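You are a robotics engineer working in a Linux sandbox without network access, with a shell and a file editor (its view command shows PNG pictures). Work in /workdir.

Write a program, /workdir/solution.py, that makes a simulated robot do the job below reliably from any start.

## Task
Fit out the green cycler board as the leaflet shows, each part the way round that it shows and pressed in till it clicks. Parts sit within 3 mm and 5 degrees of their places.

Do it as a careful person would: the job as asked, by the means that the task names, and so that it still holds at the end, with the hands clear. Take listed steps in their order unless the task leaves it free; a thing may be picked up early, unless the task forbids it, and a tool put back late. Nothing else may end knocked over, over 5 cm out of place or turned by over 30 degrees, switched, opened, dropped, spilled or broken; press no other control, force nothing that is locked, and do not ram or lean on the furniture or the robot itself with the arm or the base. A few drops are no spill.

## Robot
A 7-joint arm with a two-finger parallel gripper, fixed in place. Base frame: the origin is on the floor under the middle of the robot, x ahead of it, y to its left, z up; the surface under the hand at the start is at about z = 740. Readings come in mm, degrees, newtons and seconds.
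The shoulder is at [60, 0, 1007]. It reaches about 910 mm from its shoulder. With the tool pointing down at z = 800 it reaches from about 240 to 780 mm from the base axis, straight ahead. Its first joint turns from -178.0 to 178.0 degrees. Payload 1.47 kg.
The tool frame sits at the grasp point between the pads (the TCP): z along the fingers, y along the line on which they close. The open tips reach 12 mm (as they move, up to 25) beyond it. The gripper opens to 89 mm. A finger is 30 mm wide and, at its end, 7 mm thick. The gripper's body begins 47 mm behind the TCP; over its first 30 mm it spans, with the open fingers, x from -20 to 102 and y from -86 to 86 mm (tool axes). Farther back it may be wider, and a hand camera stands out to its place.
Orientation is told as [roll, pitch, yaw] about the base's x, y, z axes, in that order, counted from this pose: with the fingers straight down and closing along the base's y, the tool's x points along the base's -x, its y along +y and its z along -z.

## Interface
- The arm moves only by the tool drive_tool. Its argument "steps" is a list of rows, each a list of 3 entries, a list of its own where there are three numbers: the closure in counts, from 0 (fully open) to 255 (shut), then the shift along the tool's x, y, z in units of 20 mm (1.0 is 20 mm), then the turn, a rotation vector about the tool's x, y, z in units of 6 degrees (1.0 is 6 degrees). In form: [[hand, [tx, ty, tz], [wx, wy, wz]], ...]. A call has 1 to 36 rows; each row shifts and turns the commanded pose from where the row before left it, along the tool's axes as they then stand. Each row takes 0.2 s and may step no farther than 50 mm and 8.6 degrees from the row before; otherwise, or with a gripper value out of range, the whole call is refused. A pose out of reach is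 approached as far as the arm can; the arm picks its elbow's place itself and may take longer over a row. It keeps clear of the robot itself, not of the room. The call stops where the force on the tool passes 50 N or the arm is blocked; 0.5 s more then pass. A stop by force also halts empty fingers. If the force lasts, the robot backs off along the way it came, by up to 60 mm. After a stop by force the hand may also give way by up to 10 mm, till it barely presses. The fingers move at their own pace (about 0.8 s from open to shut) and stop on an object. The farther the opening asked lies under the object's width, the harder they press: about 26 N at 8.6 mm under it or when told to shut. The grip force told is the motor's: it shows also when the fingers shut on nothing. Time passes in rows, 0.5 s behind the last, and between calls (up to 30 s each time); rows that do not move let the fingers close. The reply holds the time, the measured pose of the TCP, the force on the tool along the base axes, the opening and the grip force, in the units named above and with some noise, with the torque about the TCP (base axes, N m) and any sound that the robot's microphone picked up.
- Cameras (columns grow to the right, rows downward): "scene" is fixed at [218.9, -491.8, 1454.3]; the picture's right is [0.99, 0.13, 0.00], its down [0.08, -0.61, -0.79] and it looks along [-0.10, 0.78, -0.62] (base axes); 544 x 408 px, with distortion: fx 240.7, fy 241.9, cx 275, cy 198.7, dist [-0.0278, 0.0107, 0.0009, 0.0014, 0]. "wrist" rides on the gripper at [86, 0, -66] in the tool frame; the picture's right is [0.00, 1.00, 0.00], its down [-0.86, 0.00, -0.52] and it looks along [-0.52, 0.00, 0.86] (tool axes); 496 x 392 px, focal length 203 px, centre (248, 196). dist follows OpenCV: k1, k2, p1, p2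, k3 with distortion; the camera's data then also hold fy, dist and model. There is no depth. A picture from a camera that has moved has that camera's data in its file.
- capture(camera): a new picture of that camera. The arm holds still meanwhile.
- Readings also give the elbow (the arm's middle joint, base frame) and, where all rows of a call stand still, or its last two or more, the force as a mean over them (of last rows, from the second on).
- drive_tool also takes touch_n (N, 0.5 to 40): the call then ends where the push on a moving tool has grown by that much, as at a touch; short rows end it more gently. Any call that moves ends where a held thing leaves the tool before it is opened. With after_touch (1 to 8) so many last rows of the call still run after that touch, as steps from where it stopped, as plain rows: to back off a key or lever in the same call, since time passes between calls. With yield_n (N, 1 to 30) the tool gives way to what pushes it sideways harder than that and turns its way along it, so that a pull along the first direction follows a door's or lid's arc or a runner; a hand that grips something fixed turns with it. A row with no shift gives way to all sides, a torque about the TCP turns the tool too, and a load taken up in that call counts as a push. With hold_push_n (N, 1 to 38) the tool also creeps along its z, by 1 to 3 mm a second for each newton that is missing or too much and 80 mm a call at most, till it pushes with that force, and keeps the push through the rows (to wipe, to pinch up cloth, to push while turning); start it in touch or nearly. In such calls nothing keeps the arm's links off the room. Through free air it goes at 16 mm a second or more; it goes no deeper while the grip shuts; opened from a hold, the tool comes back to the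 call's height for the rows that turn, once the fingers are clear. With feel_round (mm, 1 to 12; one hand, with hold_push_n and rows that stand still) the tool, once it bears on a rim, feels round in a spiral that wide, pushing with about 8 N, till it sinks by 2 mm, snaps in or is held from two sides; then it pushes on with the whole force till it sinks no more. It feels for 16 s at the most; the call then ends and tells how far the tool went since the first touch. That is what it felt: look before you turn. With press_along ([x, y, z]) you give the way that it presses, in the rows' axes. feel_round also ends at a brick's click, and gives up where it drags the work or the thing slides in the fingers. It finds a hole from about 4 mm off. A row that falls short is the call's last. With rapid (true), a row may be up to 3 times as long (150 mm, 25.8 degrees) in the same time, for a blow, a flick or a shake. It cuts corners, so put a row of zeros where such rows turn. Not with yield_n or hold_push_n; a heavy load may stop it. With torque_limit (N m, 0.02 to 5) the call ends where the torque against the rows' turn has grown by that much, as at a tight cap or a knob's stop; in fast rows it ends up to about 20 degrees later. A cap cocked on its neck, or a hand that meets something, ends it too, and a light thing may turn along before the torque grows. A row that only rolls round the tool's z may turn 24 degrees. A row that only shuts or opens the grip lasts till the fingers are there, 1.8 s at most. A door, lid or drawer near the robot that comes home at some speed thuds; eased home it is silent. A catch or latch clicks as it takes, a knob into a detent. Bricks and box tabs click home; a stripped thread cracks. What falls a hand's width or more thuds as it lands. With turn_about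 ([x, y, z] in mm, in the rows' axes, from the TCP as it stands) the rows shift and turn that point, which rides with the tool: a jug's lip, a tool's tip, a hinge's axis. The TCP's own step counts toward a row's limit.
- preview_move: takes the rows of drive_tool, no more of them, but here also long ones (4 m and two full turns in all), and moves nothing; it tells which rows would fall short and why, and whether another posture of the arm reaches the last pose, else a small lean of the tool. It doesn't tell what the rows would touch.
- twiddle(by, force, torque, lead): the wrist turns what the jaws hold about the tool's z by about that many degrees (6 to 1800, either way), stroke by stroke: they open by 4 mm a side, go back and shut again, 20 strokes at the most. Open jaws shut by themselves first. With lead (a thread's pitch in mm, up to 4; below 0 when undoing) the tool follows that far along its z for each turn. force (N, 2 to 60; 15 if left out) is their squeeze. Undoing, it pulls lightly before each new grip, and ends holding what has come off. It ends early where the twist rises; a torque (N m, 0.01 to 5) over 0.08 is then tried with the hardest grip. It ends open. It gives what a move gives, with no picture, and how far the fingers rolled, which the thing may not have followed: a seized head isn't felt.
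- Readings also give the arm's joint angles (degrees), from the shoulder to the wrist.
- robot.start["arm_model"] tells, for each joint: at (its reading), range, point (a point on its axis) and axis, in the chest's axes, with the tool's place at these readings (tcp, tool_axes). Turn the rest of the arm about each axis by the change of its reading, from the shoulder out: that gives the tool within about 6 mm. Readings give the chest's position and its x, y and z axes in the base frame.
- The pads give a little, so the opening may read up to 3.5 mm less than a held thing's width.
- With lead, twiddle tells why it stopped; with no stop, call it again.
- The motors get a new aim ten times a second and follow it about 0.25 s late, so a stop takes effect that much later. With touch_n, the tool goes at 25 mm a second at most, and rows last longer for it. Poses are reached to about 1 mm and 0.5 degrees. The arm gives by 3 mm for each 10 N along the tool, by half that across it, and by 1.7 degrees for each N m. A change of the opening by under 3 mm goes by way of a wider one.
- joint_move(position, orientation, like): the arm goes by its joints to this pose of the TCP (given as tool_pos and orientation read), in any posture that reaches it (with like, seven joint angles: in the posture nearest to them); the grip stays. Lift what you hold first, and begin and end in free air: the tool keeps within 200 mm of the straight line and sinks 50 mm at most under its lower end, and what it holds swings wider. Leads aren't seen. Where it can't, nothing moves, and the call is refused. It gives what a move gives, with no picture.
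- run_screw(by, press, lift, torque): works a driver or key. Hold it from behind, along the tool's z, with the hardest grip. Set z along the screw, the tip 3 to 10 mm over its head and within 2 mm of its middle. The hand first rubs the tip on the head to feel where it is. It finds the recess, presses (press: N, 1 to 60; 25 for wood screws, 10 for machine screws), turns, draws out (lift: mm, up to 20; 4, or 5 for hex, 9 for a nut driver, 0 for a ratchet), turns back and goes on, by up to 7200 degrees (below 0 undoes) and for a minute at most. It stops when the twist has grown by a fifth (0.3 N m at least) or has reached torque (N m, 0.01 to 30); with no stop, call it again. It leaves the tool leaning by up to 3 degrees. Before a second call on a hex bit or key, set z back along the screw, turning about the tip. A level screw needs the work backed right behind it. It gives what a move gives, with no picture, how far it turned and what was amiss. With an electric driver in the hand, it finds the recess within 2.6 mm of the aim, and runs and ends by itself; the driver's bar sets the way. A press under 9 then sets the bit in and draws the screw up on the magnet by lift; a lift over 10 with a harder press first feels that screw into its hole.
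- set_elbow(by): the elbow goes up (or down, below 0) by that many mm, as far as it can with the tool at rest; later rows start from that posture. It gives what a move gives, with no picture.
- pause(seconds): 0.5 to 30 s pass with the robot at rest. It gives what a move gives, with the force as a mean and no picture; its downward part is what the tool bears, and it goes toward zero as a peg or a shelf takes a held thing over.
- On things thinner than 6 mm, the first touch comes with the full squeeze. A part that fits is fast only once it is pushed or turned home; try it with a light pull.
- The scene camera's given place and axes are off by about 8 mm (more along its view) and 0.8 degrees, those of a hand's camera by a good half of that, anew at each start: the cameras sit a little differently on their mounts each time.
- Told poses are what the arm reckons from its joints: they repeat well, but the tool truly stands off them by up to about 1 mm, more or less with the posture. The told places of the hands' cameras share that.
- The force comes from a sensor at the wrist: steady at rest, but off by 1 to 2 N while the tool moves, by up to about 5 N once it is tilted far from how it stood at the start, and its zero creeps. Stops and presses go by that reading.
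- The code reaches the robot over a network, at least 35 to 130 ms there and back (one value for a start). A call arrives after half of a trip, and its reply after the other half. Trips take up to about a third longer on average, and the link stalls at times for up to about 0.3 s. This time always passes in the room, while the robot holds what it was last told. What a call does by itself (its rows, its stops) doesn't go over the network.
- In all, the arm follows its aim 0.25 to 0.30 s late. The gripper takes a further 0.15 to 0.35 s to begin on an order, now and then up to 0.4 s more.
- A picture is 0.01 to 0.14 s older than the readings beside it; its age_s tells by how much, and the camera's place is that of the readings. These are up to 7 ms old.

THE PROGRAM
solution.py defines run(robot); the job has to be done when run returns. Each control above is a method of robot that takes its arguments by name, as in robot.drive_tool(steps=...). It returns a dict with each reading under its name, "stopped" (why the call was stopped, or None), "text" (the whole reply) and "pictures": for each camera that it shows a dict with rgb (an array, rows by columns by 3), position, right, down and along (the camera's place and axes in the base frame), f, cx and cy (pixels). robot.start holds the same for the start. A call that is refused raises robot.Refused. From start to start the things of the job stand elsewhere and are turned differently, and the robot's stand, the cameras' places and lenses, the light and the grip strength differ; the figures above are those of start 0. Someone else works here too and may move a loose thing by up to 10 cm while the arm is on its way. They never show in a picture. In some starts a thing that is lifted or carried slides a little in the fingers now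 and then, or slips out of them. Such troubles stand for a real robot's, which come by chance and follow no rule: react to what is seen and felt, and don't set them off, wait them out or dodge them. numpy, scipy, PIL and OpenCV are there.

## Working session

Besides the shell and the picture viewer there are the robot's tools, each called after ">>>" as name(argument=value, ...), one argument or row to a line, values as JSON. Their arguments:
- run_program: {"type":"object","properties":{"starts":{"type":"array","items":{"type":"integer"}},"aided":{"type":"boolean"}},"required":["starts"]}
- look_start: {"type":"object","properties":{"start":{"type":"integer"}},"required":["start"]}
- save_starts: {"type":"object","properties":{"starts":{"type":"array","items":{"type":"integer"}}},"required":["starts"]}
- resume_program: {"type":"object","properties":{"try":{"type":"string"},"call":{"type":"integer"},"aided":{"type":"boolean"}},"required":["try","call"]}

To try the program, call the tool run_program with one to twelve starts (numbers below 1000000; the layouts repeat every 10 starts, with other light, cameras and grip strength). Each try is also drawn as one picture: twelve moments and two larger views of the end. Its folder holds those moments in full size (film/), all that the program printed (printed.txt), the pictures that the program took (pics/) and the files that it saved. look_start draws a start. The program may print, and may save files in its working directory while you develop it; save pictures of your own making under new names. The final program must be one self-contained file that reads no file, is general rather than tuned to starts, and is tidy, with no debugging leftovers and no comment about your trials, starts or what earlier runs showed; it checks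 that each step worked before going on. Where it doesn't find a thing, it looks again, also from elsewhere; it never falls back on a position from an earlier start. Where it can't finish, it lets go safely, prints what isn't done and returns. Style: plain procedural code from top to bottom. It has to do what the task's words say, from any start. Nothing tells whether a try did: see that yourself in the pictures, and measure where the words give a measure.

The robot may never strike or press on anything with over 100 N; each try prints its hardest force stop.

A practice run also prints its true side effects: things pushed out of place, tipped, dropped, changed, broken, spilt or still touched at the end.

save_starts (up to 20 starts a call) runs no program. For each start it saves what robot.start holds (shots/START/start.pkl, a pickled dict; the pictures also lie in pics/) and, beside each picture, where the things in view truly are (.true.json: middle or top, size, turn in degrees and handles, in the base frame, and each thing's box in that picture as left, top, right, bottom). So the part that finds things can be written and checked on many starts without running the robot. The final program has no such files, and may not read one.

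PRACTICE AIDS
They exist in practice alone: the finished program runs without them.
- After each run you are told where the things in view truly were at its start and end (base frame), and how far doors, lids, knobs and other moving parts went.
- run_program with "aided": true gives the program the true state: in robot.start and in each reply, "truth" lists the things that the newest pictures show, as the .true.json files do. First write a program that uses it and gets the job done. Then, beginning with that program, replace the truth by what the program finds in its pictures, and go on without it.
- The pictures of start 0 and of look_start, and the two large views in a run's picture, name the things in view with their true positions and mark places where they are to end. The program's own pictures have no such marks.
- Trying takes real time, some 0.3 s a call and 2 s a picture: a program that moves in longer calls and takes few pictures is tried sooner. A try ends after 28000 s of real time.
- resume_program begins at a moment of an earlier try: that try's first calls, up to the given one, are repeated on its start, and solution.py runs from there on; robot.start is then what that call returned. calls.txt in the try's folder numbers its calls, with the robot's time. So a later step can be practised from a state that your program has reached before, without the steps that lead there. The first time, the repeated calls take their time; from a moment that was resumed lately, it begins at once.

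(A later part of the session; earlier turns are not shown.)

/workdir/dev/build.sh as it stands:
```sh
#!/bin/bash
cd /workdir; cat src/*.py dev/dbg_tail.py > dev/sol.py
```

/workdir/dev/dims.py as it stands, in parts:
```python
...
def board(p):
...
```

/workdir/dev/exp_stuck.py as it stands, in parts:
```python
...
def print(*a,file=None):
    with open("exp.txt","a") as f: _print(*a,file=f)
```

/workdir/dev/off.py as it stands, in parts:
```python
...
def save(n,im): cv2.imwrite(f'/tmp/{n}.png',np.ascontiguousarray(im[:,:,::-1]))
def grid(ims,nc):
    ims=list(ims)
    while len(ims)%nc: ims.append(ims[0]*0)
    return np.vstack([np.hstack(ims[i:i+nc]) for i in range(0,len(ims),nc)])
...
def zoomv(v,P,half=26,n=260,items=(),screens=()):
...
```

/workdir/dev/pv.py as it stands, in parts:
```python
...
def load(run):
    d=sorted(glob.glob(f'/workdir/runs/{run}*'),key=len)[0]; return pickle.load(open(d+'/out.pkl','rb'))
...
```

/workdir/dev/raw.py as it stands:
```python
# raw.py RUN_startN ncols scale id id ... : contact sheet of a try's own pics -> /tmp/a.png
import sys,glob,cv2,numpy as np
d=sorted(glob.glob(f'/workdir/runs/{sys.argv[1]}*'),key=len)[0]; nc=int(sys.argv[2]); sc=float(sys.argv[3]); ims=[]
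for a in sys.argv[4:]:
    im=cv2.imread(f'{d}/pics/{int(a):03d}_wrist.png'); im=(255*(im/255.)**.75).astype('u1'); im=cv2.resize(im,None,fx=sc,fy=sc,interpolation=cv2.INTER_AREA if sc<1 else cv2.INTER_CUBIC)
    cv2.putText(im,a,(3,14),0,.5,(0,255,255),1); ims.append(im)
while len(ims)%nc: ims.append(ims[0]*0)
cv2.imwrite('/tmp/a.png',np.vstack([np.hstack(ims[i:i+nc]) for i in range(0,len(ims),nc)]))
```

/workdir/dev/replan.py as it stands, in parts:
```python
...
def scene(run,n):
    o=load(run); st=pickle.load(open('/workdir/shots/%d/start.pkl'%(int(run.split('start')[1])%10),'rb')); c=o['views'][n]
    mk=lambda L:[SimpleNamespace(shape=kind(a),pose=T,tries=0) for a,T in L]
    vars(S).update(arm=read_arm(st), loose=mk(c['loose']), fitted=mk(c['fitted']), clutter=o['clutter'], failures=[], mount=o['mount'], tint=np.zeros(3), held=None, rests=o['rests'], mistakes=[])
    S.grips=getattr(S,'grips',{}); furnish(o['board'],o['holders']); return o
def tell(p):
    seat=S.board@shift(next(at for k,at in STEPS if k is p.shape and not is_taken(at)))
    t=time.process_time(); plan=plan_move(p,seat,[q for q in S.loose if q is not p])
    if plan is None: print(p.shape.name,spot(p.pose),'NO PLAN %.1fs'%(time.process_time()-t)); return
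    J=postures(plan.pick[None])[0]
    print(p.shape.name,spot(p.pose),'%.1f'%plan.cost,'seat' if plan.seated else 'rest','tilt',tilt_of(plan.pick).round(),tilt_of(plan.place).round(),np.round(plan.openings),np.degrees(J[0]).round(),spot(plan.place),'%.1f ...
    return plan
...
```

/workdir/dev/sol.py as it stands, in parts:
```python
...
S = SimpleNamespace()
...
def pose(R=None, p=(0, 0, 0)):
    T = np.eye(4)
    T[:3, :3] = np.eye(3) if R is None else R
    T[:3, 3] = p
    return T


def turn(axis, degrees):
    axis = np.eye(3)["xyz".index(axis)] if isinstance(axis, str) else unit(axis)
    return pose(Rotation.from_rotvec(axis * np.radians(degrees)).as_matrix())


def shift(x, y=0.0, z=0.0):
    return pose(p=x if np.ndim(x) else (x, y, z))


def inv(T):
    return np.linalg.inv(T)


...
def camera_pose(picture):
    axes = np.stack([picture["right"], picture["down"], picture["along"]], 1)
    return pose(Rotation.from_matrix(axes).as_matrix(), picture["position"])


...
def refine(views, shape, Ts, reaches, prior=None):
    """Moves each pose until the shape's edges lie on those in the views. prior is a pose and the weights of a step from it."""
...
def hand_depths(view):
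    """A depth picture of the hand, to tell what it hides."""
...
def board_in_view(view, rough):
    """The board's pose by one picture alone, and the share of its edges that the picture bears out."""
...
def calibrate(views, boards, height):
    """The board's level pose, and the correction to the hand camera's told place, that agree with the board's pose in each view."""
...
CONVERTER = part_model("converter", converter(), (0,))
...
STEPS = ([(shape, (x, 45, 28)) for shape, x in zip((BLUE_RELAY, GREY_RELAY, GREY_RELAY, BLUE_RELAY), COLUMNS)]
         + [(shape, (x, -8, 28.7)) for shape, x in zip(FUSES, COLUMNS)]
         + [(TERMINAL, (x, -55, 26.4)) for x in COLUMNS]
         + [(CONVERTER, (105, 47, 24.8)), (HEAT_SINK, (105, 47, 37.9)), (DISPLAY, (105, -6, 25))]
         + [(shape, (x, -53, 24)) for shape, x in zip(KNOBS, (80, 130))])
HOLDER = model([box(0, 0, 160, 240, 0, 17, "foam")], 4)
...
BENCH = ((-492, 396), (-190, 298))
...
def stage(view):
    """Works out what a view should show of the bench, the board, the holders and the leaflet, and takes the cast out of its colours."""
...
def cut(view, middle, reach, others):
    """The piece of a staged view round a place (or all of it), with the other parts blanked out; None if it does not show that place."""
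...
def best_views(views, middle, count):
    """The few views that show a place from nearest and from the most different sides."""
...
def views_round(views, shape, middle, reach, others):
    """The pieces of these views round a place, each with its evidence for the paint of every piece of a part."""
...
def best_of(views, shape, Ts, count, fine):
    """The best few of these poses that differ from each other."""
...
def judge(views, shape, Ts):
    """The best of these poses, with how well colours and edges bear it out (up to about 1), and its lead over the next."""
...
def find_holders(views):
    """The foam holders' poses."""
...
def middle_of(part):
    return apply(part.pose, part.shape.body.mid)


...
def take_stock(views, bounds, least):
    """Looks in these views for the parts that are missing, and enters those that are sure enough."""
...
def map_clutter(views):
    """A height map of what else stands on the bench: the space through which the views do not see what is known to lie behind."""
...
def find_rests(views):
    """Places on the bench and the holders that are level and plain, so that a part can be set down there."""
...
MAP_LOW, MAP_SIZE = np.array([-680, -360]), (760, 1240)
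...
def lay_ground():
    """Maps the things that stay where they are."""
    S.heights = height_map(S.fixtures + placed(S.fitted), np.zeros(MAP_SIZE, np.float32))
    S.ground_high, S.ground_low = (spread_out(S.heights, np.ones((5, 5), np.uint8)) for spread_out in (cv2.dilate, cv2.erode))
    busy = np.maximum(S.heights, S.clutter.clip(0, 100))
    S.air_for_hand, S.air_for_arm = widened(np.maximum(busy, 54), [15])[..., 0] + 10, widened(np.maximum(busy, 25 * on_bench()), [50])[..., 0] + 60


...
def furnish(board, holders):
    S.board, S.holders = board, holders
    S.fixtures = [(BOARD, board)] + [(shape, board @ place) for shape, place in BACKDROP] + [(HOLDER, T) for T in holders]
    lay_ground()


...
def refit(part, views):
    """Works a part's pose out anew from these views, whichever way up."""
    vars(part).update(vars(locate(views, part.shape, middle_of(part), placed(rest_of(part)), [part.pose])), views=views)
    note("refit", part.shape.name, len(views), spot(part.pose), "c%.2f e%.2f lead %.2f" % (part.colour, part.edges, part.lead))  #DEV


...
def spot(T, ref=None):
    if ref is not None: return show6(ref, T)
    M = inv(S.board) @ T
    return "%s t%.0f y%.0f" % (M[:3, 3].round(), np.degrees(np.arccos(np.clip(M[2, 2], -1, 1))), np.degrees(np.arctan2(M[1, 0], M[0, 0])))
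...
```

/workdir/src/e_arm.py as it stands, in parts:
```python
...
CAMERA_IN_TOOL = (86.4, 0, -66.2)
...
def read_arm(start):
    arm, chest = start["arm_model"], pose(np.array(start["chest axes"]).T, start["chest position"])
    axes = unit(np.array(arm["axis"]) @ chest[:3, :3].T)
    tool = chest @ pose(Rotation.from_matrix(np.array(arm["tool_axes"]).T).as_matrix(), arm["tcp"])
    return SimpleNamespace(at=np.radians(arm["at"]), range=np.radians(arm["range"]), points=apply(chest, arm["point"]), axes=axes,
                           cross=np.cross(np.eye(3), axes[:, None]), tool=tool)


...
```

```bash
cd /workdir; dev/build.sh; cat > dev/fromraw.py <<'E'
# rebuilds the room from a final-build try's own pictures
import sys,glob,json; sys.path.insert(0,'/workdir/dev')
from replan import *
CAM=pose(np.array([[0,1,0],[-np.cos(np.radians(31)),0,-np.sin(np.radians(31))],[-np.sin(np.radians(31)),0,np.cos(np.radians(31))]]).T,CAMERA_IN_TOOL)
def ids(run): return sorted(int(f.split('/')[-1].split('_')[0]) for f in glob.glob(f'/workdir/runs/{run}/pics/*_wrist.png'))
def rawview(run,n,opening=88.9):
    f=f'/workdir/runs/{run}/pics/{n:03d}_wrist'; w=json.load(open(f+'.json')); told=camera_pose(w)
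    v=SimpleNamespace(rgb=np.ascontiguousarray(cv2.imread(f+'.png')[:,:,::-1]),f=w['f'],centre=np.array([w['cx'],w['cy']])-.5,lens=None,told=told,tool=told@inv(CAM),opening=opening,n=n)
    v.cam=told@S.mount; v.depth=hand_depths(v); return v
def rebuild(run):
    L=int(run.split('start')[1])%10; st=pickle.load(open('/workdir/shots/%d/start.pkl'%L,'rb')); N=ids(run)
    vars(S).update(arm=read_arm(st), mount=np.eye(4), tint=np.zeros(3), held=None, loose=[], fitted=[], mistakes=[], traces=[], failures=[], grips={}, clutter=np.zeros(MAP_SIZE,np.float32))
    V=[rawview(run,n) for n in N[1:21]]
    furnish(pickle.load(open(f'/workdir/dev/world{L}.pkl','rb'))['board'],[])
    fits=[(v,*board_in_view(v,S.board)) for v in V[:5]]; good=[(v,b) for v,b,s in fits if s>.35]
    board,S.mount=calibrate(*zip(*good),740); furnish(board,[]); V=[stage(v) for v in V]
    furnish(board,find_holders(V)); V=[stage(v) for v in V]; take_stock(V,BENCH,.55); S.clutter=map_clutter(V); S.rests=find_rests(V); lay_ground()
def fitted(k):
    S.fitted=[]
    for sh,at in STEPS[:k]:
        p=next(p for p in S.loose if p.shape is sh); S.loose=[q for q in S.loose if q is not p]; p.pose=S.board@shift(at); S.fitted.append(p)
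    lay_ground()
def dump(name):
    pickle.dump(dict(views=[dict(loose=[(p.shape.name,p.pose) for p in S.loose],fitted=[(p.shape.name,p.pose) for p in S.fitted])],board=S.board,mount=S.mount,holders=S.holders,clutter=S.clutter,rests=S.rests),open(f'/workdir/runs/{name}/out.pkl','wb'))
E
cat > /tmp/t1.py <<'E'
import sys; sys.path.insert(0,'/workdir/dev')
from fromraw import *
S.verbose=1
run,k,name,pics,mid={'91':('061_start91',5,'yellow',[364,368,371,375,381,388,394],(452,329,772)),'93':('061_start93',14,'display',[693,698,703,708],(926,68,749))}[sys.argv[1]]
rebuild(run); fitted(k); p=next(p for p in S.loose if name in p.shape.name); print(spot(p.pose)); tell(p); p.pose=shift(np.array(mid)-middle_of(p))@p.pose
V=[stage(rawview(run,n)) for n in pics]; refit(p,best_views(V,middle_of(p),5)); print(p.pose,middle_of(p)); dump(run); tell(p)
save('b'+sys.argv[1],grid([zoomv(v,middle_of(p),45,330,[(p.shape,p.pose)]) for v in V[-4:]],4))
E
export OMP_NUM_THREADS=1; python /tmp/t1.py 91 > /tmp/o91 2>&1 & python /tmp/t1.py 93 >/tmp/o93 2>&1; wait; cat /tmp/o91 /tmp/o93; python -c "
import cv2,numpy as np; cv2.imwrite('/tmp/a.png',np.vstack([cv2.imread('/tmp/b91.png'),cv2.imread('/tmp/b93.png')]))"
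```

```text
[-72. -89.   8.] t99 y-161
yellow fuse [-72. -89.   8.] t99 y-161 12.4 rest tilt 10.0 0.0 [39. 39.] [ 38.   6.   0. 154.   5.  11. -31.] [-284.   -8.   46.] t180 y-0 2.1s
   0 #-1 refit yellow fuse 5 [-71.  12.  37.] t179 y150 c0.48 e0.66 lead 0.19
[[ -0.25   0.97   0.01 451.15]
 [  0.97   0.25   0.   328.58]
 [  0.     0.01  -1.   776.64]
 [  0.     0.     0.     1.  ]] [451.28 328.62 766.19]
yellow fuse [-71.  12.  37.] t179 y150 NO PLAN 0.7s
[295. 202.   8.] t1 y-171
display [295. 202.   8.] t1 y-171 10.2 rest tilt 49.0 50.0 [70. 66.] [ -4.  88.   6.  23.  45.  42. -74.] [-256.   39.   45.] t130 y-150 3.3s
   0 #-1 refit display 4 [301. 212.   4.] t28 y-157 c1.64 e0.64 lead 0.62
[[ -0.93  -0.32   0.2  926.99]
 [  0.38  -0.82   0.43  65.97]
 [  0.03   0.47   0.88 744.05]
 [  0.     0.     0.     1.  ]] [928.39  68.97 750.22]
display [301. 212.   4.] t28 y-157 NO PLAN 1.2s
```

View /tmp/a.png

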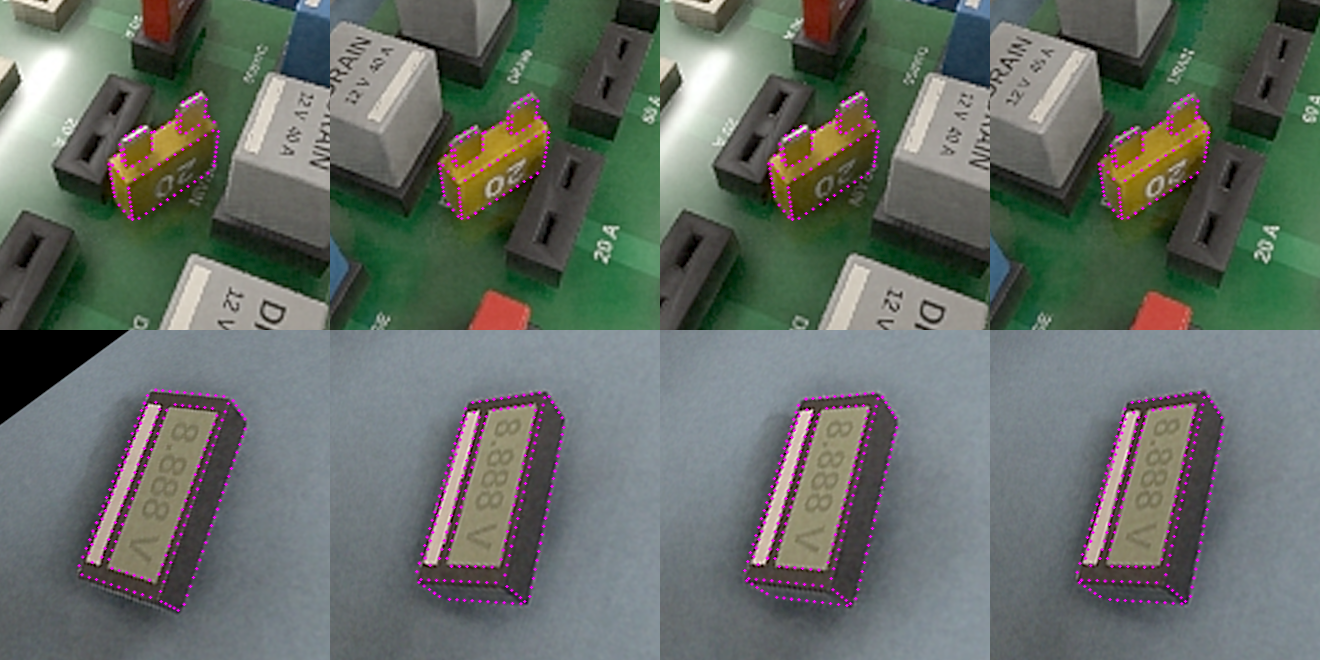

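```bash
cd /workdir; cat dev/rel.py; sed -n 715,860p runs/061_start91/calls.txt | awk '{printf "%s:%s:%s ", $1,$2,substr($4,1,3)} END{print ""}'; python dev/raw.py 061_start91 4 0.68 682 714 745 774 790 796 808 828 845 858 876 894
```

```text
import sys; sys.path.insert(0,'/workdir/dev')
from pv import *
for run in sys.argv[1:]:
    o=load(run); S.mount=o['mount']; S.fitted=[]; S.loose=[]; S.clutter=o['clutter']; furnish(o['board'],o['holders']); S.loose=[]; S.fitted=[]; S.held=None; S.tint=np.zeros(3)
    H=max(o['holders'],key=lambda T:T[0,3]); out=[]; groups={}
    for n,c in enumerate(o['views']):
        e=[e for e in c.get('truth') or [] if 'conv' in e['name']]
        k=[tuple(q['centre']) for q in c.get('truth') or [] if 'red knob' in q['name']]
        if n>20 and e and e[0]['centre'][0]>740 and np.linalg.norm(c['told'][:3,3]-e[0]['centre'])<200 and e[0]['tilt']<3 and e[0]['centre'][2]<765: groups.setdefault((tuple(e[0]['centre']),e[0]['yaw']),[]).append(n)
    Hs=[]
    for (cen,yaw),ns in groups.items():
        views=[vw(o,n) for n in ns]; P=shift(cen[0],cen[1],cen[2]-3)@turn('z',yaw)
        R=inv(H)@shift(781,95,757)@turn('z',-131); H0=P@shift(0,0,757-P[2,3])@inv(R)
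        furnish(o['board'],[H0]); views=[stage(v) for v in views]
        Pf=refine(views_round(views,CONVERTER,P[:3,3],55,[]),CONVERTER,P[None],[3,3,2,2,2],(P,np.diag([0,0,1e4,1e8,1e8,0])))[0]
        near=[cut(v,None,None,[(CONVERTER,Pf)]) for v in views]
        Hf=refine(near,HOLDER,H0[None],[4,4,3,2,2],(H0,np.diag([0,0,1e4,1e8,1e8,0])))[0]
        T=inv(Hf)@Pf; out.append("%d(%d): %.1f %.1f %.1f"%(ns[0],len(ns),*T[:2,3],np.degrees(np.arctan2(T[1,0],T[0,0]))))
    print(run," | ".join(out))
715:1109.5:dri 716:1110.4:dri 717:1110.5:cap 718:1112.5:dri 719:1113.7:dri 720:1115.1:dri 721:1116.4:dri 722:1117.4:dri 723:1125.4:dri 724:1132.7:dri 725:1133.9:dri 726:1134.9:dri 727:1137.0:dri 728:1138.9:dri 729:1141.3:joi 730:1142.3:dri 731:1143.1:dri 732:1143.2:cap 733:1144.7:dri 734:1147.3:joi 735:1149.8:joi 736:1150.8:dri 737:1151.6:dri 738:1151.7:cap 739:1153.4:dri 740:1156.5:joi 741:1159.7:joi 742:1160.7:dri 743:1161.5:dri 744:1161.6:cap 745:1164.1:dri 746:1166.4:joi 747:1168.7:joi 748:1169.9:dri 749:1170.7:dri 750:1170.8:cap 751:1171.9:dri 752:1172.9:dri 753:1174.0:dri 754:1175.0:dri 755:1176.1:dri 756:1177.3:dri 757:1178.7:dri 758:1180.0:dri 759:1181.0:dri 760:1188.8:dri 761:1196.8:dri 762:1204.6:dri 763:1205.9:dri 764:1206.9:dri 765:1209.0:dri 766:1210.7:dri 767:1213.6:joi 768:1214.5:dri 769:1214.6:cap 770:1217.7:joi 771:1220.6:joi 772:1221.4:dri 773:1221.5:cap 774:1224.6:joi 775:1225.5:dri 776:1225.5:cap 777:1229.1:joi 778:1230.1:dri 779:1230.9:dri 780:1231.0:cap 781:1232.5:dri 782:1235.0:joi 783:1237.4:joi 784:1238.5:dri 785:1239.3:dri 786:1239.4:cap 787:1241.2:dri 788:1243.6:joi 789:1246.0:joi 790:1248.4:joi 791:1249.4:dri 792:1250.2:dri 793:1250.3:cap 794:1253.0:dri 795:1255.4:joi 796:1257.7:joi 797:1258.9:dri 798:1259.8:dri 799:1259.8:cap 800:1261.0:dri 801:1262.0:dri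 802:1263.1:dri 803:1264.1:dri 804:1265.2:dri 805:1266.4:dri 806:1267.8:dri 807:1269.6:dri 808:1270.6:dri 809:1273.7:dri 810:1275.4:dri 811:1276.4:dri 812:1278.5:dri 813:1281.0:joi 814:1282.6:dri 815:1283.4:dri 816:1283.5:cap 817:1285.1:dri 818:1287.6:joi 819:1290.0:joi 820:1291.0:dri 821:1291.9:dri 822:1292.0:cap 823:1294.0:dri 824:1297.2:joi 825:1300.3:joi 826:1301.3:dri 827:1302.2:dri 828:1302.3:cap 829:1304.3:dri 830:1306.8:joi 831:1309.1:joi 832:1310.1:dri 833:1311.0:dri 834:1311.0:cap 835:1313.4:dri 836:1316.1:joi 837:1317.3:dri 838:1321.2:dri 839:1323.4:dri 840:1329.7:dri 841:1334.9:dri 842:1336.5:dri 843:1337.3:dri 844:1338.3:dri 845:1340.4:dri 846:1342.2:dri 847:1343.4:joi 848:1344.4:dri 849:1345.2:dri 850:1345.3:cap 851:1346.9:dri 852:1349.4:joi 853:1351.8:joi 854:1352.8:dri 855:1353.7:dri 856:1353.7:cap 857:1355.5:dri 858:1358.7:joi 859:1361.9:joi 860:1362.9:dri 
```

View /tmp/a.png

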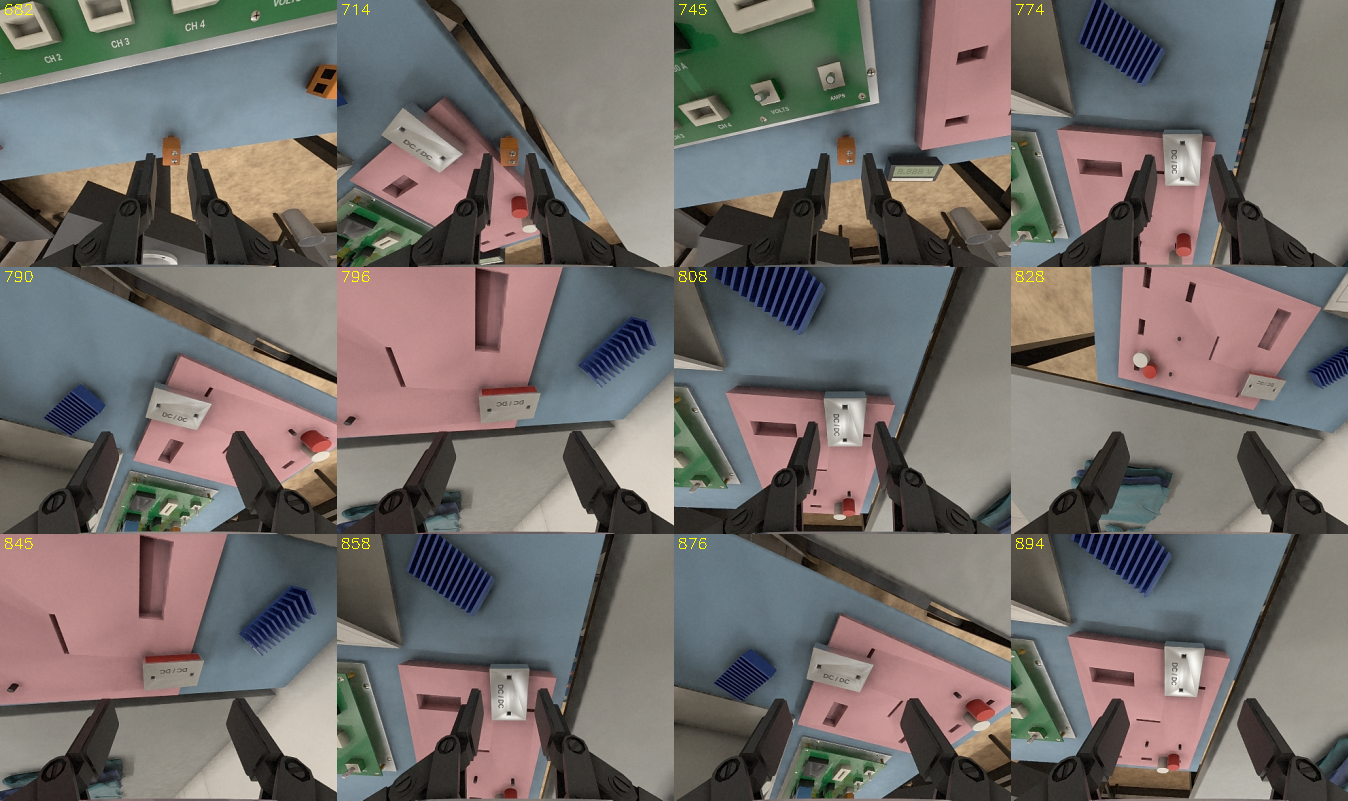

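```bash
cd /workdir; cat > /tmp/t2.py <<'E'
import sys; sys.path.insert(0,'/workdir/dev')
from fromraw import *
run='061_start91'; o=scene(run,0); S.loose=[]; S.fitted=[]
H=max(o['holders'],key=lambda T:T[0,3]); P=[T for n,T in o['views'][0]['loose'] if n=='converter'][0]
print(spot(H),spot(P),spot(inv(H)@P+0,np.eye(4)))
G=[[714,774],[790,796,802],[839,845,852],[876,882,888],[911,917,923,929],[952,958,965],[987,993,1000],[1021,1027,1034],[1057,1063,1069],[1091,1097,1104],[1120,1126,1133],[1161,1167,1173],[1199,1205,1211],[1549,1555,1561],[1594,1600,1606],[1632,1638,1645],[1667,1673,1680],[1708,1714,1720],[1737,1743,1750],[1764,1770,1776],[1791,1796,1802],[1829,1835,1841],[1861,1866,1872],[1896,1902,1908],[1936,1941,1947]]
for g in G:
    furnish(o['board'],[H]); views=[stage(rawview(run,n)) for n in g]
    vr=views_round(views,CONVERTER,P[:3,3],60,[])
    Ts=np.array([P@shift(x,y)@turn('z',a) for x in(-6,-3,0,3,6) for y in(-4,0,4) for a in(-5,0,5)])
    f=judge(vr,CONVERTER,refine(vr,CONVERTER,best_of(vr,CONVERTER,Ts,4,True),[4,3,3,2,2,2])); Pf=f.pose
    H0=shift(0,0,0)@(lambda D:pose(turn('z',np.degrees(np.arctan2(D[1,0],D[0,0])))[:3,:3],[*D[:2,3],H[2,3]]))(Pf@inv(P)@H)
    near=[cut(v,None,None,[(CONVERTER,Pf)]) for v in views]
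    H=refine(near,HOLDER,H0[None],[6,4,4,3,2,2],(H0,np.diag([0,0,1e4,1e8,1e8,0])))[0]; P=Pf
    T=inv(H)@P; print(g[0],"rel %.1f %.1f z%.1f yaw %.1f tilt %.1f"%(*T[:3,3],np.degrees(np.arctan2(T[1,0],T[0,0])),np.degrees(np.arccos(min(1,T[2,2])))),'holder',spot(H),'e%.2f'%f.edges)
E
OMP_NUM_THREADS=1 python /tmp/t2.py
```

```text
[280. -24.   0.] t0 y-1 [328.  78.  18.] t0 y-86 [ 47.13 102.22  17.53   0.24   0.3  -84.99]
714 rel 46.7 101.9 z16.6 yaw -85.1 tilt 0.2 holder [280. -24.   0.] t0 y-1 e0.84
790 rel 47.2 101.9 z17.1 yaw -84.9 tilt 0.6 holder [277. -30.   0.] t0 y-1 e0.74
839 rel 49.1 101.8 z17.0 yaw -85.1 tilt 0.6 holder [274. -27.   0.] t0 y-1 e0.74
876 rel 50.2 101.6 z17.1 yaw -85.1 tilt 0.5 holder [273. -20.   0.] t0 y-1 e0.73
911 rel 51.1 101.9 z17.0 yaw -84.9 tilt 0.4 holder [272. -23.  -0.] t0 y-2 e0.74
952 rel 52.3 101.6 z17.3 yaw -85.1 tilt 0.4 holder [269. -18.  -0.] t0 y-2 e0.73
987 rel 51.6 101.9 z19.3 yaw -84.8 tilt 0.2 holder [269. -22.  -0.] t0 y-2 e0.73
1021 rel 53.1 101.6 z17.3 yaw -85.3 tilt 0.4 holder [269. -21.  -0.] t0 y-3 e0.70
1057 rel 52.7 101.5 z17.5 yaw -85.2 tilt 0.3 holder [268. -24.   0.] t0 y-3 e0.73
1091 rel 55.3 101.8 z17.0 yaw -86.6 tilt 0.7 holder [270. -23.   0.] t0 y-4 e0.51
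1120 rel 55.5 101.6 z17.2 yaw -85.4 tilt 0.5 holder [270. -25.   0.] t0 y-4 e0.72
1161 rel 55.7 101.8 z17.1 yaw -85.1 tilt 0.5 holder [265. -19.   0.] t0 y-7 e0.72
1199 rel 56.0 101.7 z17.2 yaw -85.1 tilt 0.3 holder [261. -17.   0.] t0 y-9 e0.73
1549 rel 56.1 102.3 z16.9 yaw -85.1 tilt 0.7 holder [260. -14.   0.] t0 y-7 e0.36
1594 rel 54.7 102.5 z16.7 yaw -85.3 tilt 1.2 holder [259. -14.   0.] t0 y-7 e0.30
1632 rel 55.4 100.4 z17.0 yaw -85.1 tilt 0.4 holder [266. -14.   0.] t0 y-5 e0.39
1667 rel 55.8 101.7 z17.1 yaw -85.2 tilt 0.6 holder [262. -16.   0.] t0 y-8 e0.69
1708 rel 55.9 101.8 z17.1 yaw -85.0 tilt 0.3 holder [260. -10.   0.] t0 y-9 e0.74
1737 rel 56.1 101.8 z17.1 yaw -85.1 tilt 0.6 holder [260. -12.   0.] t0 y-9 e0.71
1764 rel 56.2 101.9 z17.2 yaw -85.0 tilt 0.5 holder [260.  -7.   0.] t0 y-10 e0.71
1791 rel 56.6 101.5 z17.2 yaw -85.2 tilt 0.4 holder [259. -10.   0.] t0 y-10 e0.69
1829 rel 57.6 99.8 z16.7 yaw -84.4 tilt 1.5 holder [271. -13.   0.] t0 y-5 e0.22
1861 rel 59.4 101.7 z17.1 yaw -85.2 tilt 0.6 holder [263. -12.   0.] t0 y-10 e0.72
1896 rel 59.6 101.6 z19.5 yaw -85.2 tilt 1.0 holder [264. -14.   0.] t0 y-11 e0.72
1936 rel 59.9 101.4 z18.3 yaw -85.3 tilt 1.1 holder [260.  -9.   0.] t0 y-13 e0.70
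```

```bash
cd /workdir; grep -H -E "hang|lifted" runs/*/log.txt | cut -c1-120 | awk -F: '{k=$1; c[k]++; if (c[k]<=6) print}' | head -90; cat dev/exp_rattle.py | head -60; cat /tmp/variant.py
```

```text
runs/016_start45/log.txt: 180 #22    > stopped in row 3: the force on the tool changed by as much as was asked; the comm
runs/016_start45/log.txt: 216 #25    > stopped in row 4: the force on the tool changed by as much as was asked; the comm
runs/016_start45/log.txt: 255 #28    > stopped in row 3: the force on the tool changed by as much as was asked; the comm
runs/016_start45/log.txt:2042 #225    > stopped in row 5: the force on the tool changed by as much as was asked; the com
runs/016_start45/log.txt:2079 #228    > stopped in row 4: the force on the tool changed by as much as was asked; the com
runs/016_start45/log.txt:2143 #233    > stopped in row 2: the force on the tool changed by as much as was asked; the com
runs/019_start45/log.txt: 286 #-1    > stopped in row 4: the force on the tool changed by as much as was asked; the comm
runs/022_start41/log.txt: 168 #21 lifted 27.2 [-0.1  0.1  0.6]
runs/022_start41/log.txt: 183 #22    > stopped in row 5: F changed by as much as was asked None [ 0.   0.3 -0.1] 26.8
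runs/022_start41/log.txt: 211 #24 lifted 26.8 [-0.1 -0.1 -0.2]
runs/022_start41/log.txt: 225 #25    > stopped in row 6: F changed by as much as was asked None [ 0.3  0.2 -1.1] 26.8
runs/022_start41/log.txt: 252 #27 lifted 27.2 [-0.2 -0.1 -0.1]
runs/022_start41/log.txt: 265 #28    > stopped in row 5: F changed by as much as was asked None [ 1.6 -1.1 -1.5] 27.2
runs/022_start42/log.txt: 170 #21 lifted 26.9 [ 0.2 -0.3  0. ]
runs/022_start42/log.txt: 183 #22    > stopped in row 6: F changed by as much as was asked None [ 0.5 -0.2 -0.4] 26.9
runs/022_start42/log.txt: 206 #24 lifted 19.5 [0.3 0.  0.3]
runs/022_start42/log.txt: 214 #25    > stopped in row 6: F changed by as much as was asked None [ 0.  -0.2  0.8] 19.5
runs/022_start42/log.txt: 237 #27 lifted 27.3 [ 0.1 -0.2 -0.1]
runs/022_start42/log.txt: 248 #28    > stopped in row 6: F changed by as much as was asked None [ 0.8  0.2 -1.6] 26.9
runs/022_start43/log.txt: 165 #21 lifted 27.3 [-0.4  0.7 -0.3]
runs/022_start43/log.txt: 175 #22    > stopped in row 6: F changed by as much as was asked None [ 0.   0.2 -0.6] 27.3
runs/022_start43/log.txt: 199 #24 lifted 27.3 [-0.1  0.1 -0.3]
runs/022_start43/log.txt: 212 #25    > stopped in row 7: F changed by as much as was asked None [ 0.8 -0.4 -0.8] 27.3
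runs/022_start43/log.txt: 234 #26    > stopped in row 8: F changed by as much as was asked snap [-0.3  0.4  0.2] 0.0
runs/022_start43/log.txt: 261 #28 lifted 26.7 [ 0.1  0.5 -0.8]
runs/022_start46/log.txt: 178 #21 lifted 27.1 [ 0.  -0.4 -0.6]
runs/022_start46/log.txt: 191 #22    > stopped in row 4: F changed by as much as was asked None [-0.1 -0.6 -0.3] 27.1
runs/022_start48/log.txt: 177 #21 lifted 26.8 [ 0.5  0.2 -0.7]
runs/022_start48/log.txt: 190 #22    > stopped in row 6: F changed by as much as was asked None [ 1.1  1.6 -2.4] 26.8
runs/022_start48/log.txt: 220 #24 lifted 26.8 [ 0.4  0.  -0.7]
runs/022_start48/log.txt: 234 #25    > stopped in row 6: F changed by as much as was asked None [ 1.5  1.6 -3.6] 26.8
runs/022_start48/log.txt: 260 #27 lifted 26.8 [ 0.1  0.2 -0.1]
runs/022_start48/log.txt: 276 #28    > stopped in row 5: F changed by as much as was asked None [ 0.8  0.2 -2.1] 26.8
runs/023_start20/log.txt: 157 #21 lifted 19.9 [ 0.1 -0.2  0.5]
runs/023_start20/log.txt: 167 #22    > stopped in row 5: F changed by as much as was asked None [ 0.  -0.7  0.8] 19.9
runs/023_start20/log.txt: 194 #24 lifted 26.8 [ 0.1 -0.3  0.1]
runs/023_start20/log.txt: 207 #25    > stopped in row 5: F changed by as much as was asked None [ 0.  -0.1 -1.5] 26.8
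runs/023_start20/log.txt: 232 #27 lifted 26.8 [-0.2 -0.6  0.2]
runs/023_start20/log.txt: 245 #28    > stopped in row 6: F changed by as much as was asked None [ 0.   0.6 -1.2] 26.8
runs/023_start22/log.txt: 157 #21 lifted 26.7 [ 0.3  0.5 -0.3]
runs/023_start22/log.txt: 171 #22    > stopped in row 9: F changed by as much as was asked None [0.2 0.4 0.7] 26.7
runs/023_start22/log.txt: 199 #24 lifted 20.1 [0.6 0.2 0.3]
runs/023_start22/log.txt: 207 #25    > stopped in row 4: F changed by as much as was asked None [ 0.1 -0.4  1. ] 20.1
runs/023_start22/log.txt: 233 #27 lifted 26.7 [ 0.   0.  -0.2]
runs/023_start22/log.txt: 246 #28    > stopped in row 4: F changed by as much as was asked None [ 0.7  0.  -0.1] 26.7
runs/023_start24/log.txt: 154 #21 lifted 26.7 [-0.4  0.2  0. ]
runs/023_start24/log.txt: 164 #22    > stopped in row 4: F changed by as much as was asked None [-0.1  0.1  0.1] 26.7
runs/023_start24/log.txt: 189 #24 lifted 19.5 [-0.2  0.2  0.5]
runs/023_start24/log.txt: 199 #25    > stopped in row 5: F changed by as much as was asked None [-0.4  0.3  1. ] 19.5
runs/023_start24/log.txt: 222 #27 lifted 26.7 [-0.2  0.1  0.2]
runs/023_start24/log.txt: 235 #28    > stopped in row 6: F changed by as much as was asked None [-0.2  0.5 -1.2] 26.7
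runs/023_start26/log.txt: 151 #21 lifted 26.8 [ 0.1 -0.1 -0.6]
runs/023_start26/log.txt: 163 #22    > stopped in row 4: F changed by as much as was asked None [ 0.3  0.1 -0.1] 26.8
runs/023_start26/log.txt: 192 #24 lifted 27.2 [ 0.  -0.3 -0.2]
runs/023_start26/log.txt: 206 #25    > stopped in row 6: F changed by as much as was asked None [ 0.4 -0.2 -0.8] 27.2
runs/023_start26/log.txt: 267 #30 lifted 26.8 [ 0.1 -0.6 -0.6]
runs/023_start26/log.txt: 276 #31    > stopped in row 5: F changed by as much as was asked None [ 0.4 -0.5  0.2] 26.8
runs/023_start27/log.txt: 163 #21 lifted 26.7 [ 0.4  0.  -0.7]
runs/023_start27/log.txt: 178 #22    > stopped in row 8: F changed by as much as was asked None [ 0.7  0.9 -1.6] 26.7
runs/023_start27/log.txt: 207 #24 lifted 26.7 [ 0.4  0.2 -0.6]
runs/023_start27/log.txt: 221 #25    > stopped in row 4: F changed by as much as was asked None [ 0.1  0.5 -0.4] 26.7
runs/023_start27/log.txt: 525 #48 lifted 27.3 [ 0.4  0.5 -0.4]
runs/023_start27/log.txt: 539 #49    > stopped in row 4: F changed by as much as was asked None [ 4.2  0.3 -1.3] 26.7
runs/023_start28/log.txt: 157 #21 lifted 26.8 [-0.2  0.  -0.7]
runs/023_start28/log.txt: 170 #22    > stopped in row 7: F changed by as much as was asked None [ 0.6  1.4 -2.6] 26.8
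runs/023_start28/log.txt: 270 #36 lifted 27.3 [-0.2  0.  -0.5]
runs/023_start28/log.txt: 285 #37    > stopped in row 7: F changed by as much as was asked None [ 0.5  0.6 -1.4] 27.3
runs/023_start28/log.txt: 428 #59 lifted 26.8 [ 0.  -0.3 -0.7]
runs/023_start28/log.txt: 441 #60    > stopped in row 6: F changed by as much as was asked None [ 0.3  0.  -1.2] 26.8
runs/026_start20/log.txt: 185 #22    > stopped in row 6: F changed by as much as was asked None [ 0.  -0.4  0.7] 19.2
runs/026_start20/log.txt: 263 #32    > stopped in row 7: F changed by as much as was asked None [ 0.4  0.3 -0.7] 26.8
runs/026_start20/log.txt: 309 #35    > stopped in row 8: F changed by as much as was asked None [ 1.6  0.7 -0.7] 26.8
runs/026_start20/log.txt: 342 #38    > stopped in row 6: F changed by as much as was asked None [-0.1 -0.5  0.6] 19.6
runs/026_start20/log.txt: 375 #41    > stopped in row 4: F changed by as much as was asked None [-1.5 -1.4 -0.2] 26.8
runs/026_start20/log.txt: 416 #44    > stopped in row 5: F changed by as much as was asked None [-0.3 -0.4  0.1] 26.8
runs/026_start21/log.txt: 196 #22    > stopped in row 7: F changed by as much as was asked None [ 0.6  0.6 -2.9] 26.8
runs/026_start21/log.txt: 236 #25    > stopped in row 5: F changed by as much as was asked None [-1.4 -1.4 -0.3] 26.8
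runs/026_start21/log.txt: 276 #28    > stopped in row 5: F changed by as much as was asked None [-0.6 -1.  -0.1] 26.8
runs/026_start21/log.txt: 322 #31    > stopped in row 7: F changed by as much as was asked None [ 0.2  0.1 -1.5] 26.8
runs/026_start21/log.txt: 373 #34    > stopped in row 7: F changed by as much as was asked None [-0.4 -0.5 -0.9] 28.8
runs/026_start21/log.txt: 402 #36 lifted [-3.  -2.9 -0. ] 29.2 [-0.4 -1.2 -0.2]
runs/026_start23/log.txt: 181 #22    > stopped in row 7: F changed by as much as was asked None [ 0.4 -0.1 -0.4] 26.8
runs/026_start23/log.txt: 222 #25    > stopped in row 5: F changed by as much as was asked None [-1.4 -1.4 -0.6] 26.8
runs/026_start23/log.txt: 265 #28    > stopped in row 7: F changed by as much as was asked None [ 0.1 -0.2 -0.5] 26.8
runs/026_start23/log.txt: 315 #31    > stopped in row 4: F changed by as much as was asked None [-0.4 -0.5 -0.1] 26.8
runs/026_start23/log.txt: 363 #34    > stopped in row 5: F changed by as much as was asked None [-0.6  0.4  0.2] 28.8
runs/026_start23/log.txt: 428 #41    > stopped in row 6: F changed by as much as was asked None [-0.2  0.   1.1] 29.2
runs/026_start24/log.txt: 192 #22    > stopped in row 4: F changed by as much as was asked None [-0.4  0.3  0.3] 26.7
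runs/026_start24/log.txt: 229 #25    > stopped in row 6: F changed by as much as was asked None [-0.4  0.1  0.8] 19.5
runs/026_start24/log.txt: 263 #28    > stopped in row 8: F changed by as much as was asked None [ 0.2  0.6 -0.9] 26.7
def run(robot):
    try: run2(robot)
    except SystemExit: pass
def now(robot):
    r=robot.capture(camera="wrist"); e=[e for e in r.get("truth") or [] if "conv" in e["name"]][0]
    d=(np.array(e["centre"])-(781,95,760))@B
    return shift(e["centre"][0],e["centre"][1],757)@turn("z",e["yaw"]), "%d,%d z%d y%d t%d"%(*d.round(),e["yaw"]+131,e["tilt"]), e
def wide(P,x,z,a,w): 
    return max([P@shift(x,0,z)@pose(FINGERS_DOWN)@turn("y",s*a)@shift(0,0,-fingertip(w)) for s in (1,-1)],key=lambda T:T[:2,2]@T[:2,3])
def long(P,z,w):
    return max([P@shift(0,0,z)@turn("z",s)@pose(FINGERS_DOWN)@turn("y",a)@shift(0,0,-fingertip(w)) for a in (10,-10) for s in (90,-90)],key=lambda T:T[:2,2]@T[:2,3]-0.1*T[:2,0]@T[:2,3])
def through(Ts,**o):
    k=S.tool; S.tool=C[0]; rows=[r for r in rows_through(Ts,20) if np.abs(r[1]).max()+np.abs(r[2]).max()>0]; S.tool=k; r=drive(rows,**o); C[0]=Ts[-1]
    if r["stopped"]: print(r["stopped"][:50]); C[0]=S.tool
def run2(robot):
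    global T0
    setup_exp(robot); n=which(); print("EXP",n)
    P=shift(781,95,757)@turn("z",-131); lw=n in (3,4); w=58 if lw else 36; out=[]
    at=lambda P: long(P,3,w) if lw else wide(P,0,3,10,w)
    T0=wide(P,0,3,10,36); approach(T0,46)
    if n:
        for k in range(2):
            T=wide(P,0,3,10,36); go(shift(0,0,30)@T,10); go(T); set_opening(0); move(shift(0,0,16)@T,stride=4); drive(still(6)); set_opening(46); C[0]=S.tool
            go(shift(0,0,35)@T,10); P,s,e=now(robot); out.append("lift "+s)
    set_opening(w+10); T=at(P); go(shift(0,0,35)@T,10); go(T); set_opening(w+2.5); c=P[:3,3]
    for k in range(12):
        tw=lambda a: shift(c)@turn("z",a)@shift(-c)@T
        if n in (2,4): through([tw(a) for a in (7,0,-7,0)*6])
        else: drive([[S.closure, [0, side, 0], [0, 0, 0]] for side in (0.15, -0.15, -0.15, 0.15) * 6])
        P,s,e=now(robot); out.append(s)
    print(" | ".join(out))
    set_opening(w+14); go(shift(0,0,40)@C[0],10); P,s,e=now(robot)
    T=long(P,5,w) if lw else wide(P,0,5+e["centre"][2]-760,10,36); go(shift(0,0,40)@T,10); go(T); set_opening(0); go(shift(0,0,12)@T); rest("lift",2); pic(1)
    go(T); set_opening(w+14); go(shift(0,0,40)@T,10)
P=getP(); w0=80; push=20
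T=shift((w0/2-31)*P[:3,0])@shift(0,0,-3+fingertip(w0)-fingertip(58))@T
go(shift(0,0,20)@S.tool); aim_opening(w0); go(shift(0,0,20)@T); go(shift(0,0,4)@T); go(shift(0,0,-6)@T,2,touch_n=4)
drive(still(8),hold_push_n=push); look("pressed o%.0f "%S.opening)
for k in range(10):
    aim_opening(70 if k%2==0 else 66); r=drive(still(20),hold_push_n=push); e=look("o%.0f F%s "%(S.opening,(S.force@B).round()))
    if e["centre"][2]>762: break
aim_opening(w0); move(shift(0,0,5)@T); C[0]=S.tool; look("off ")
```

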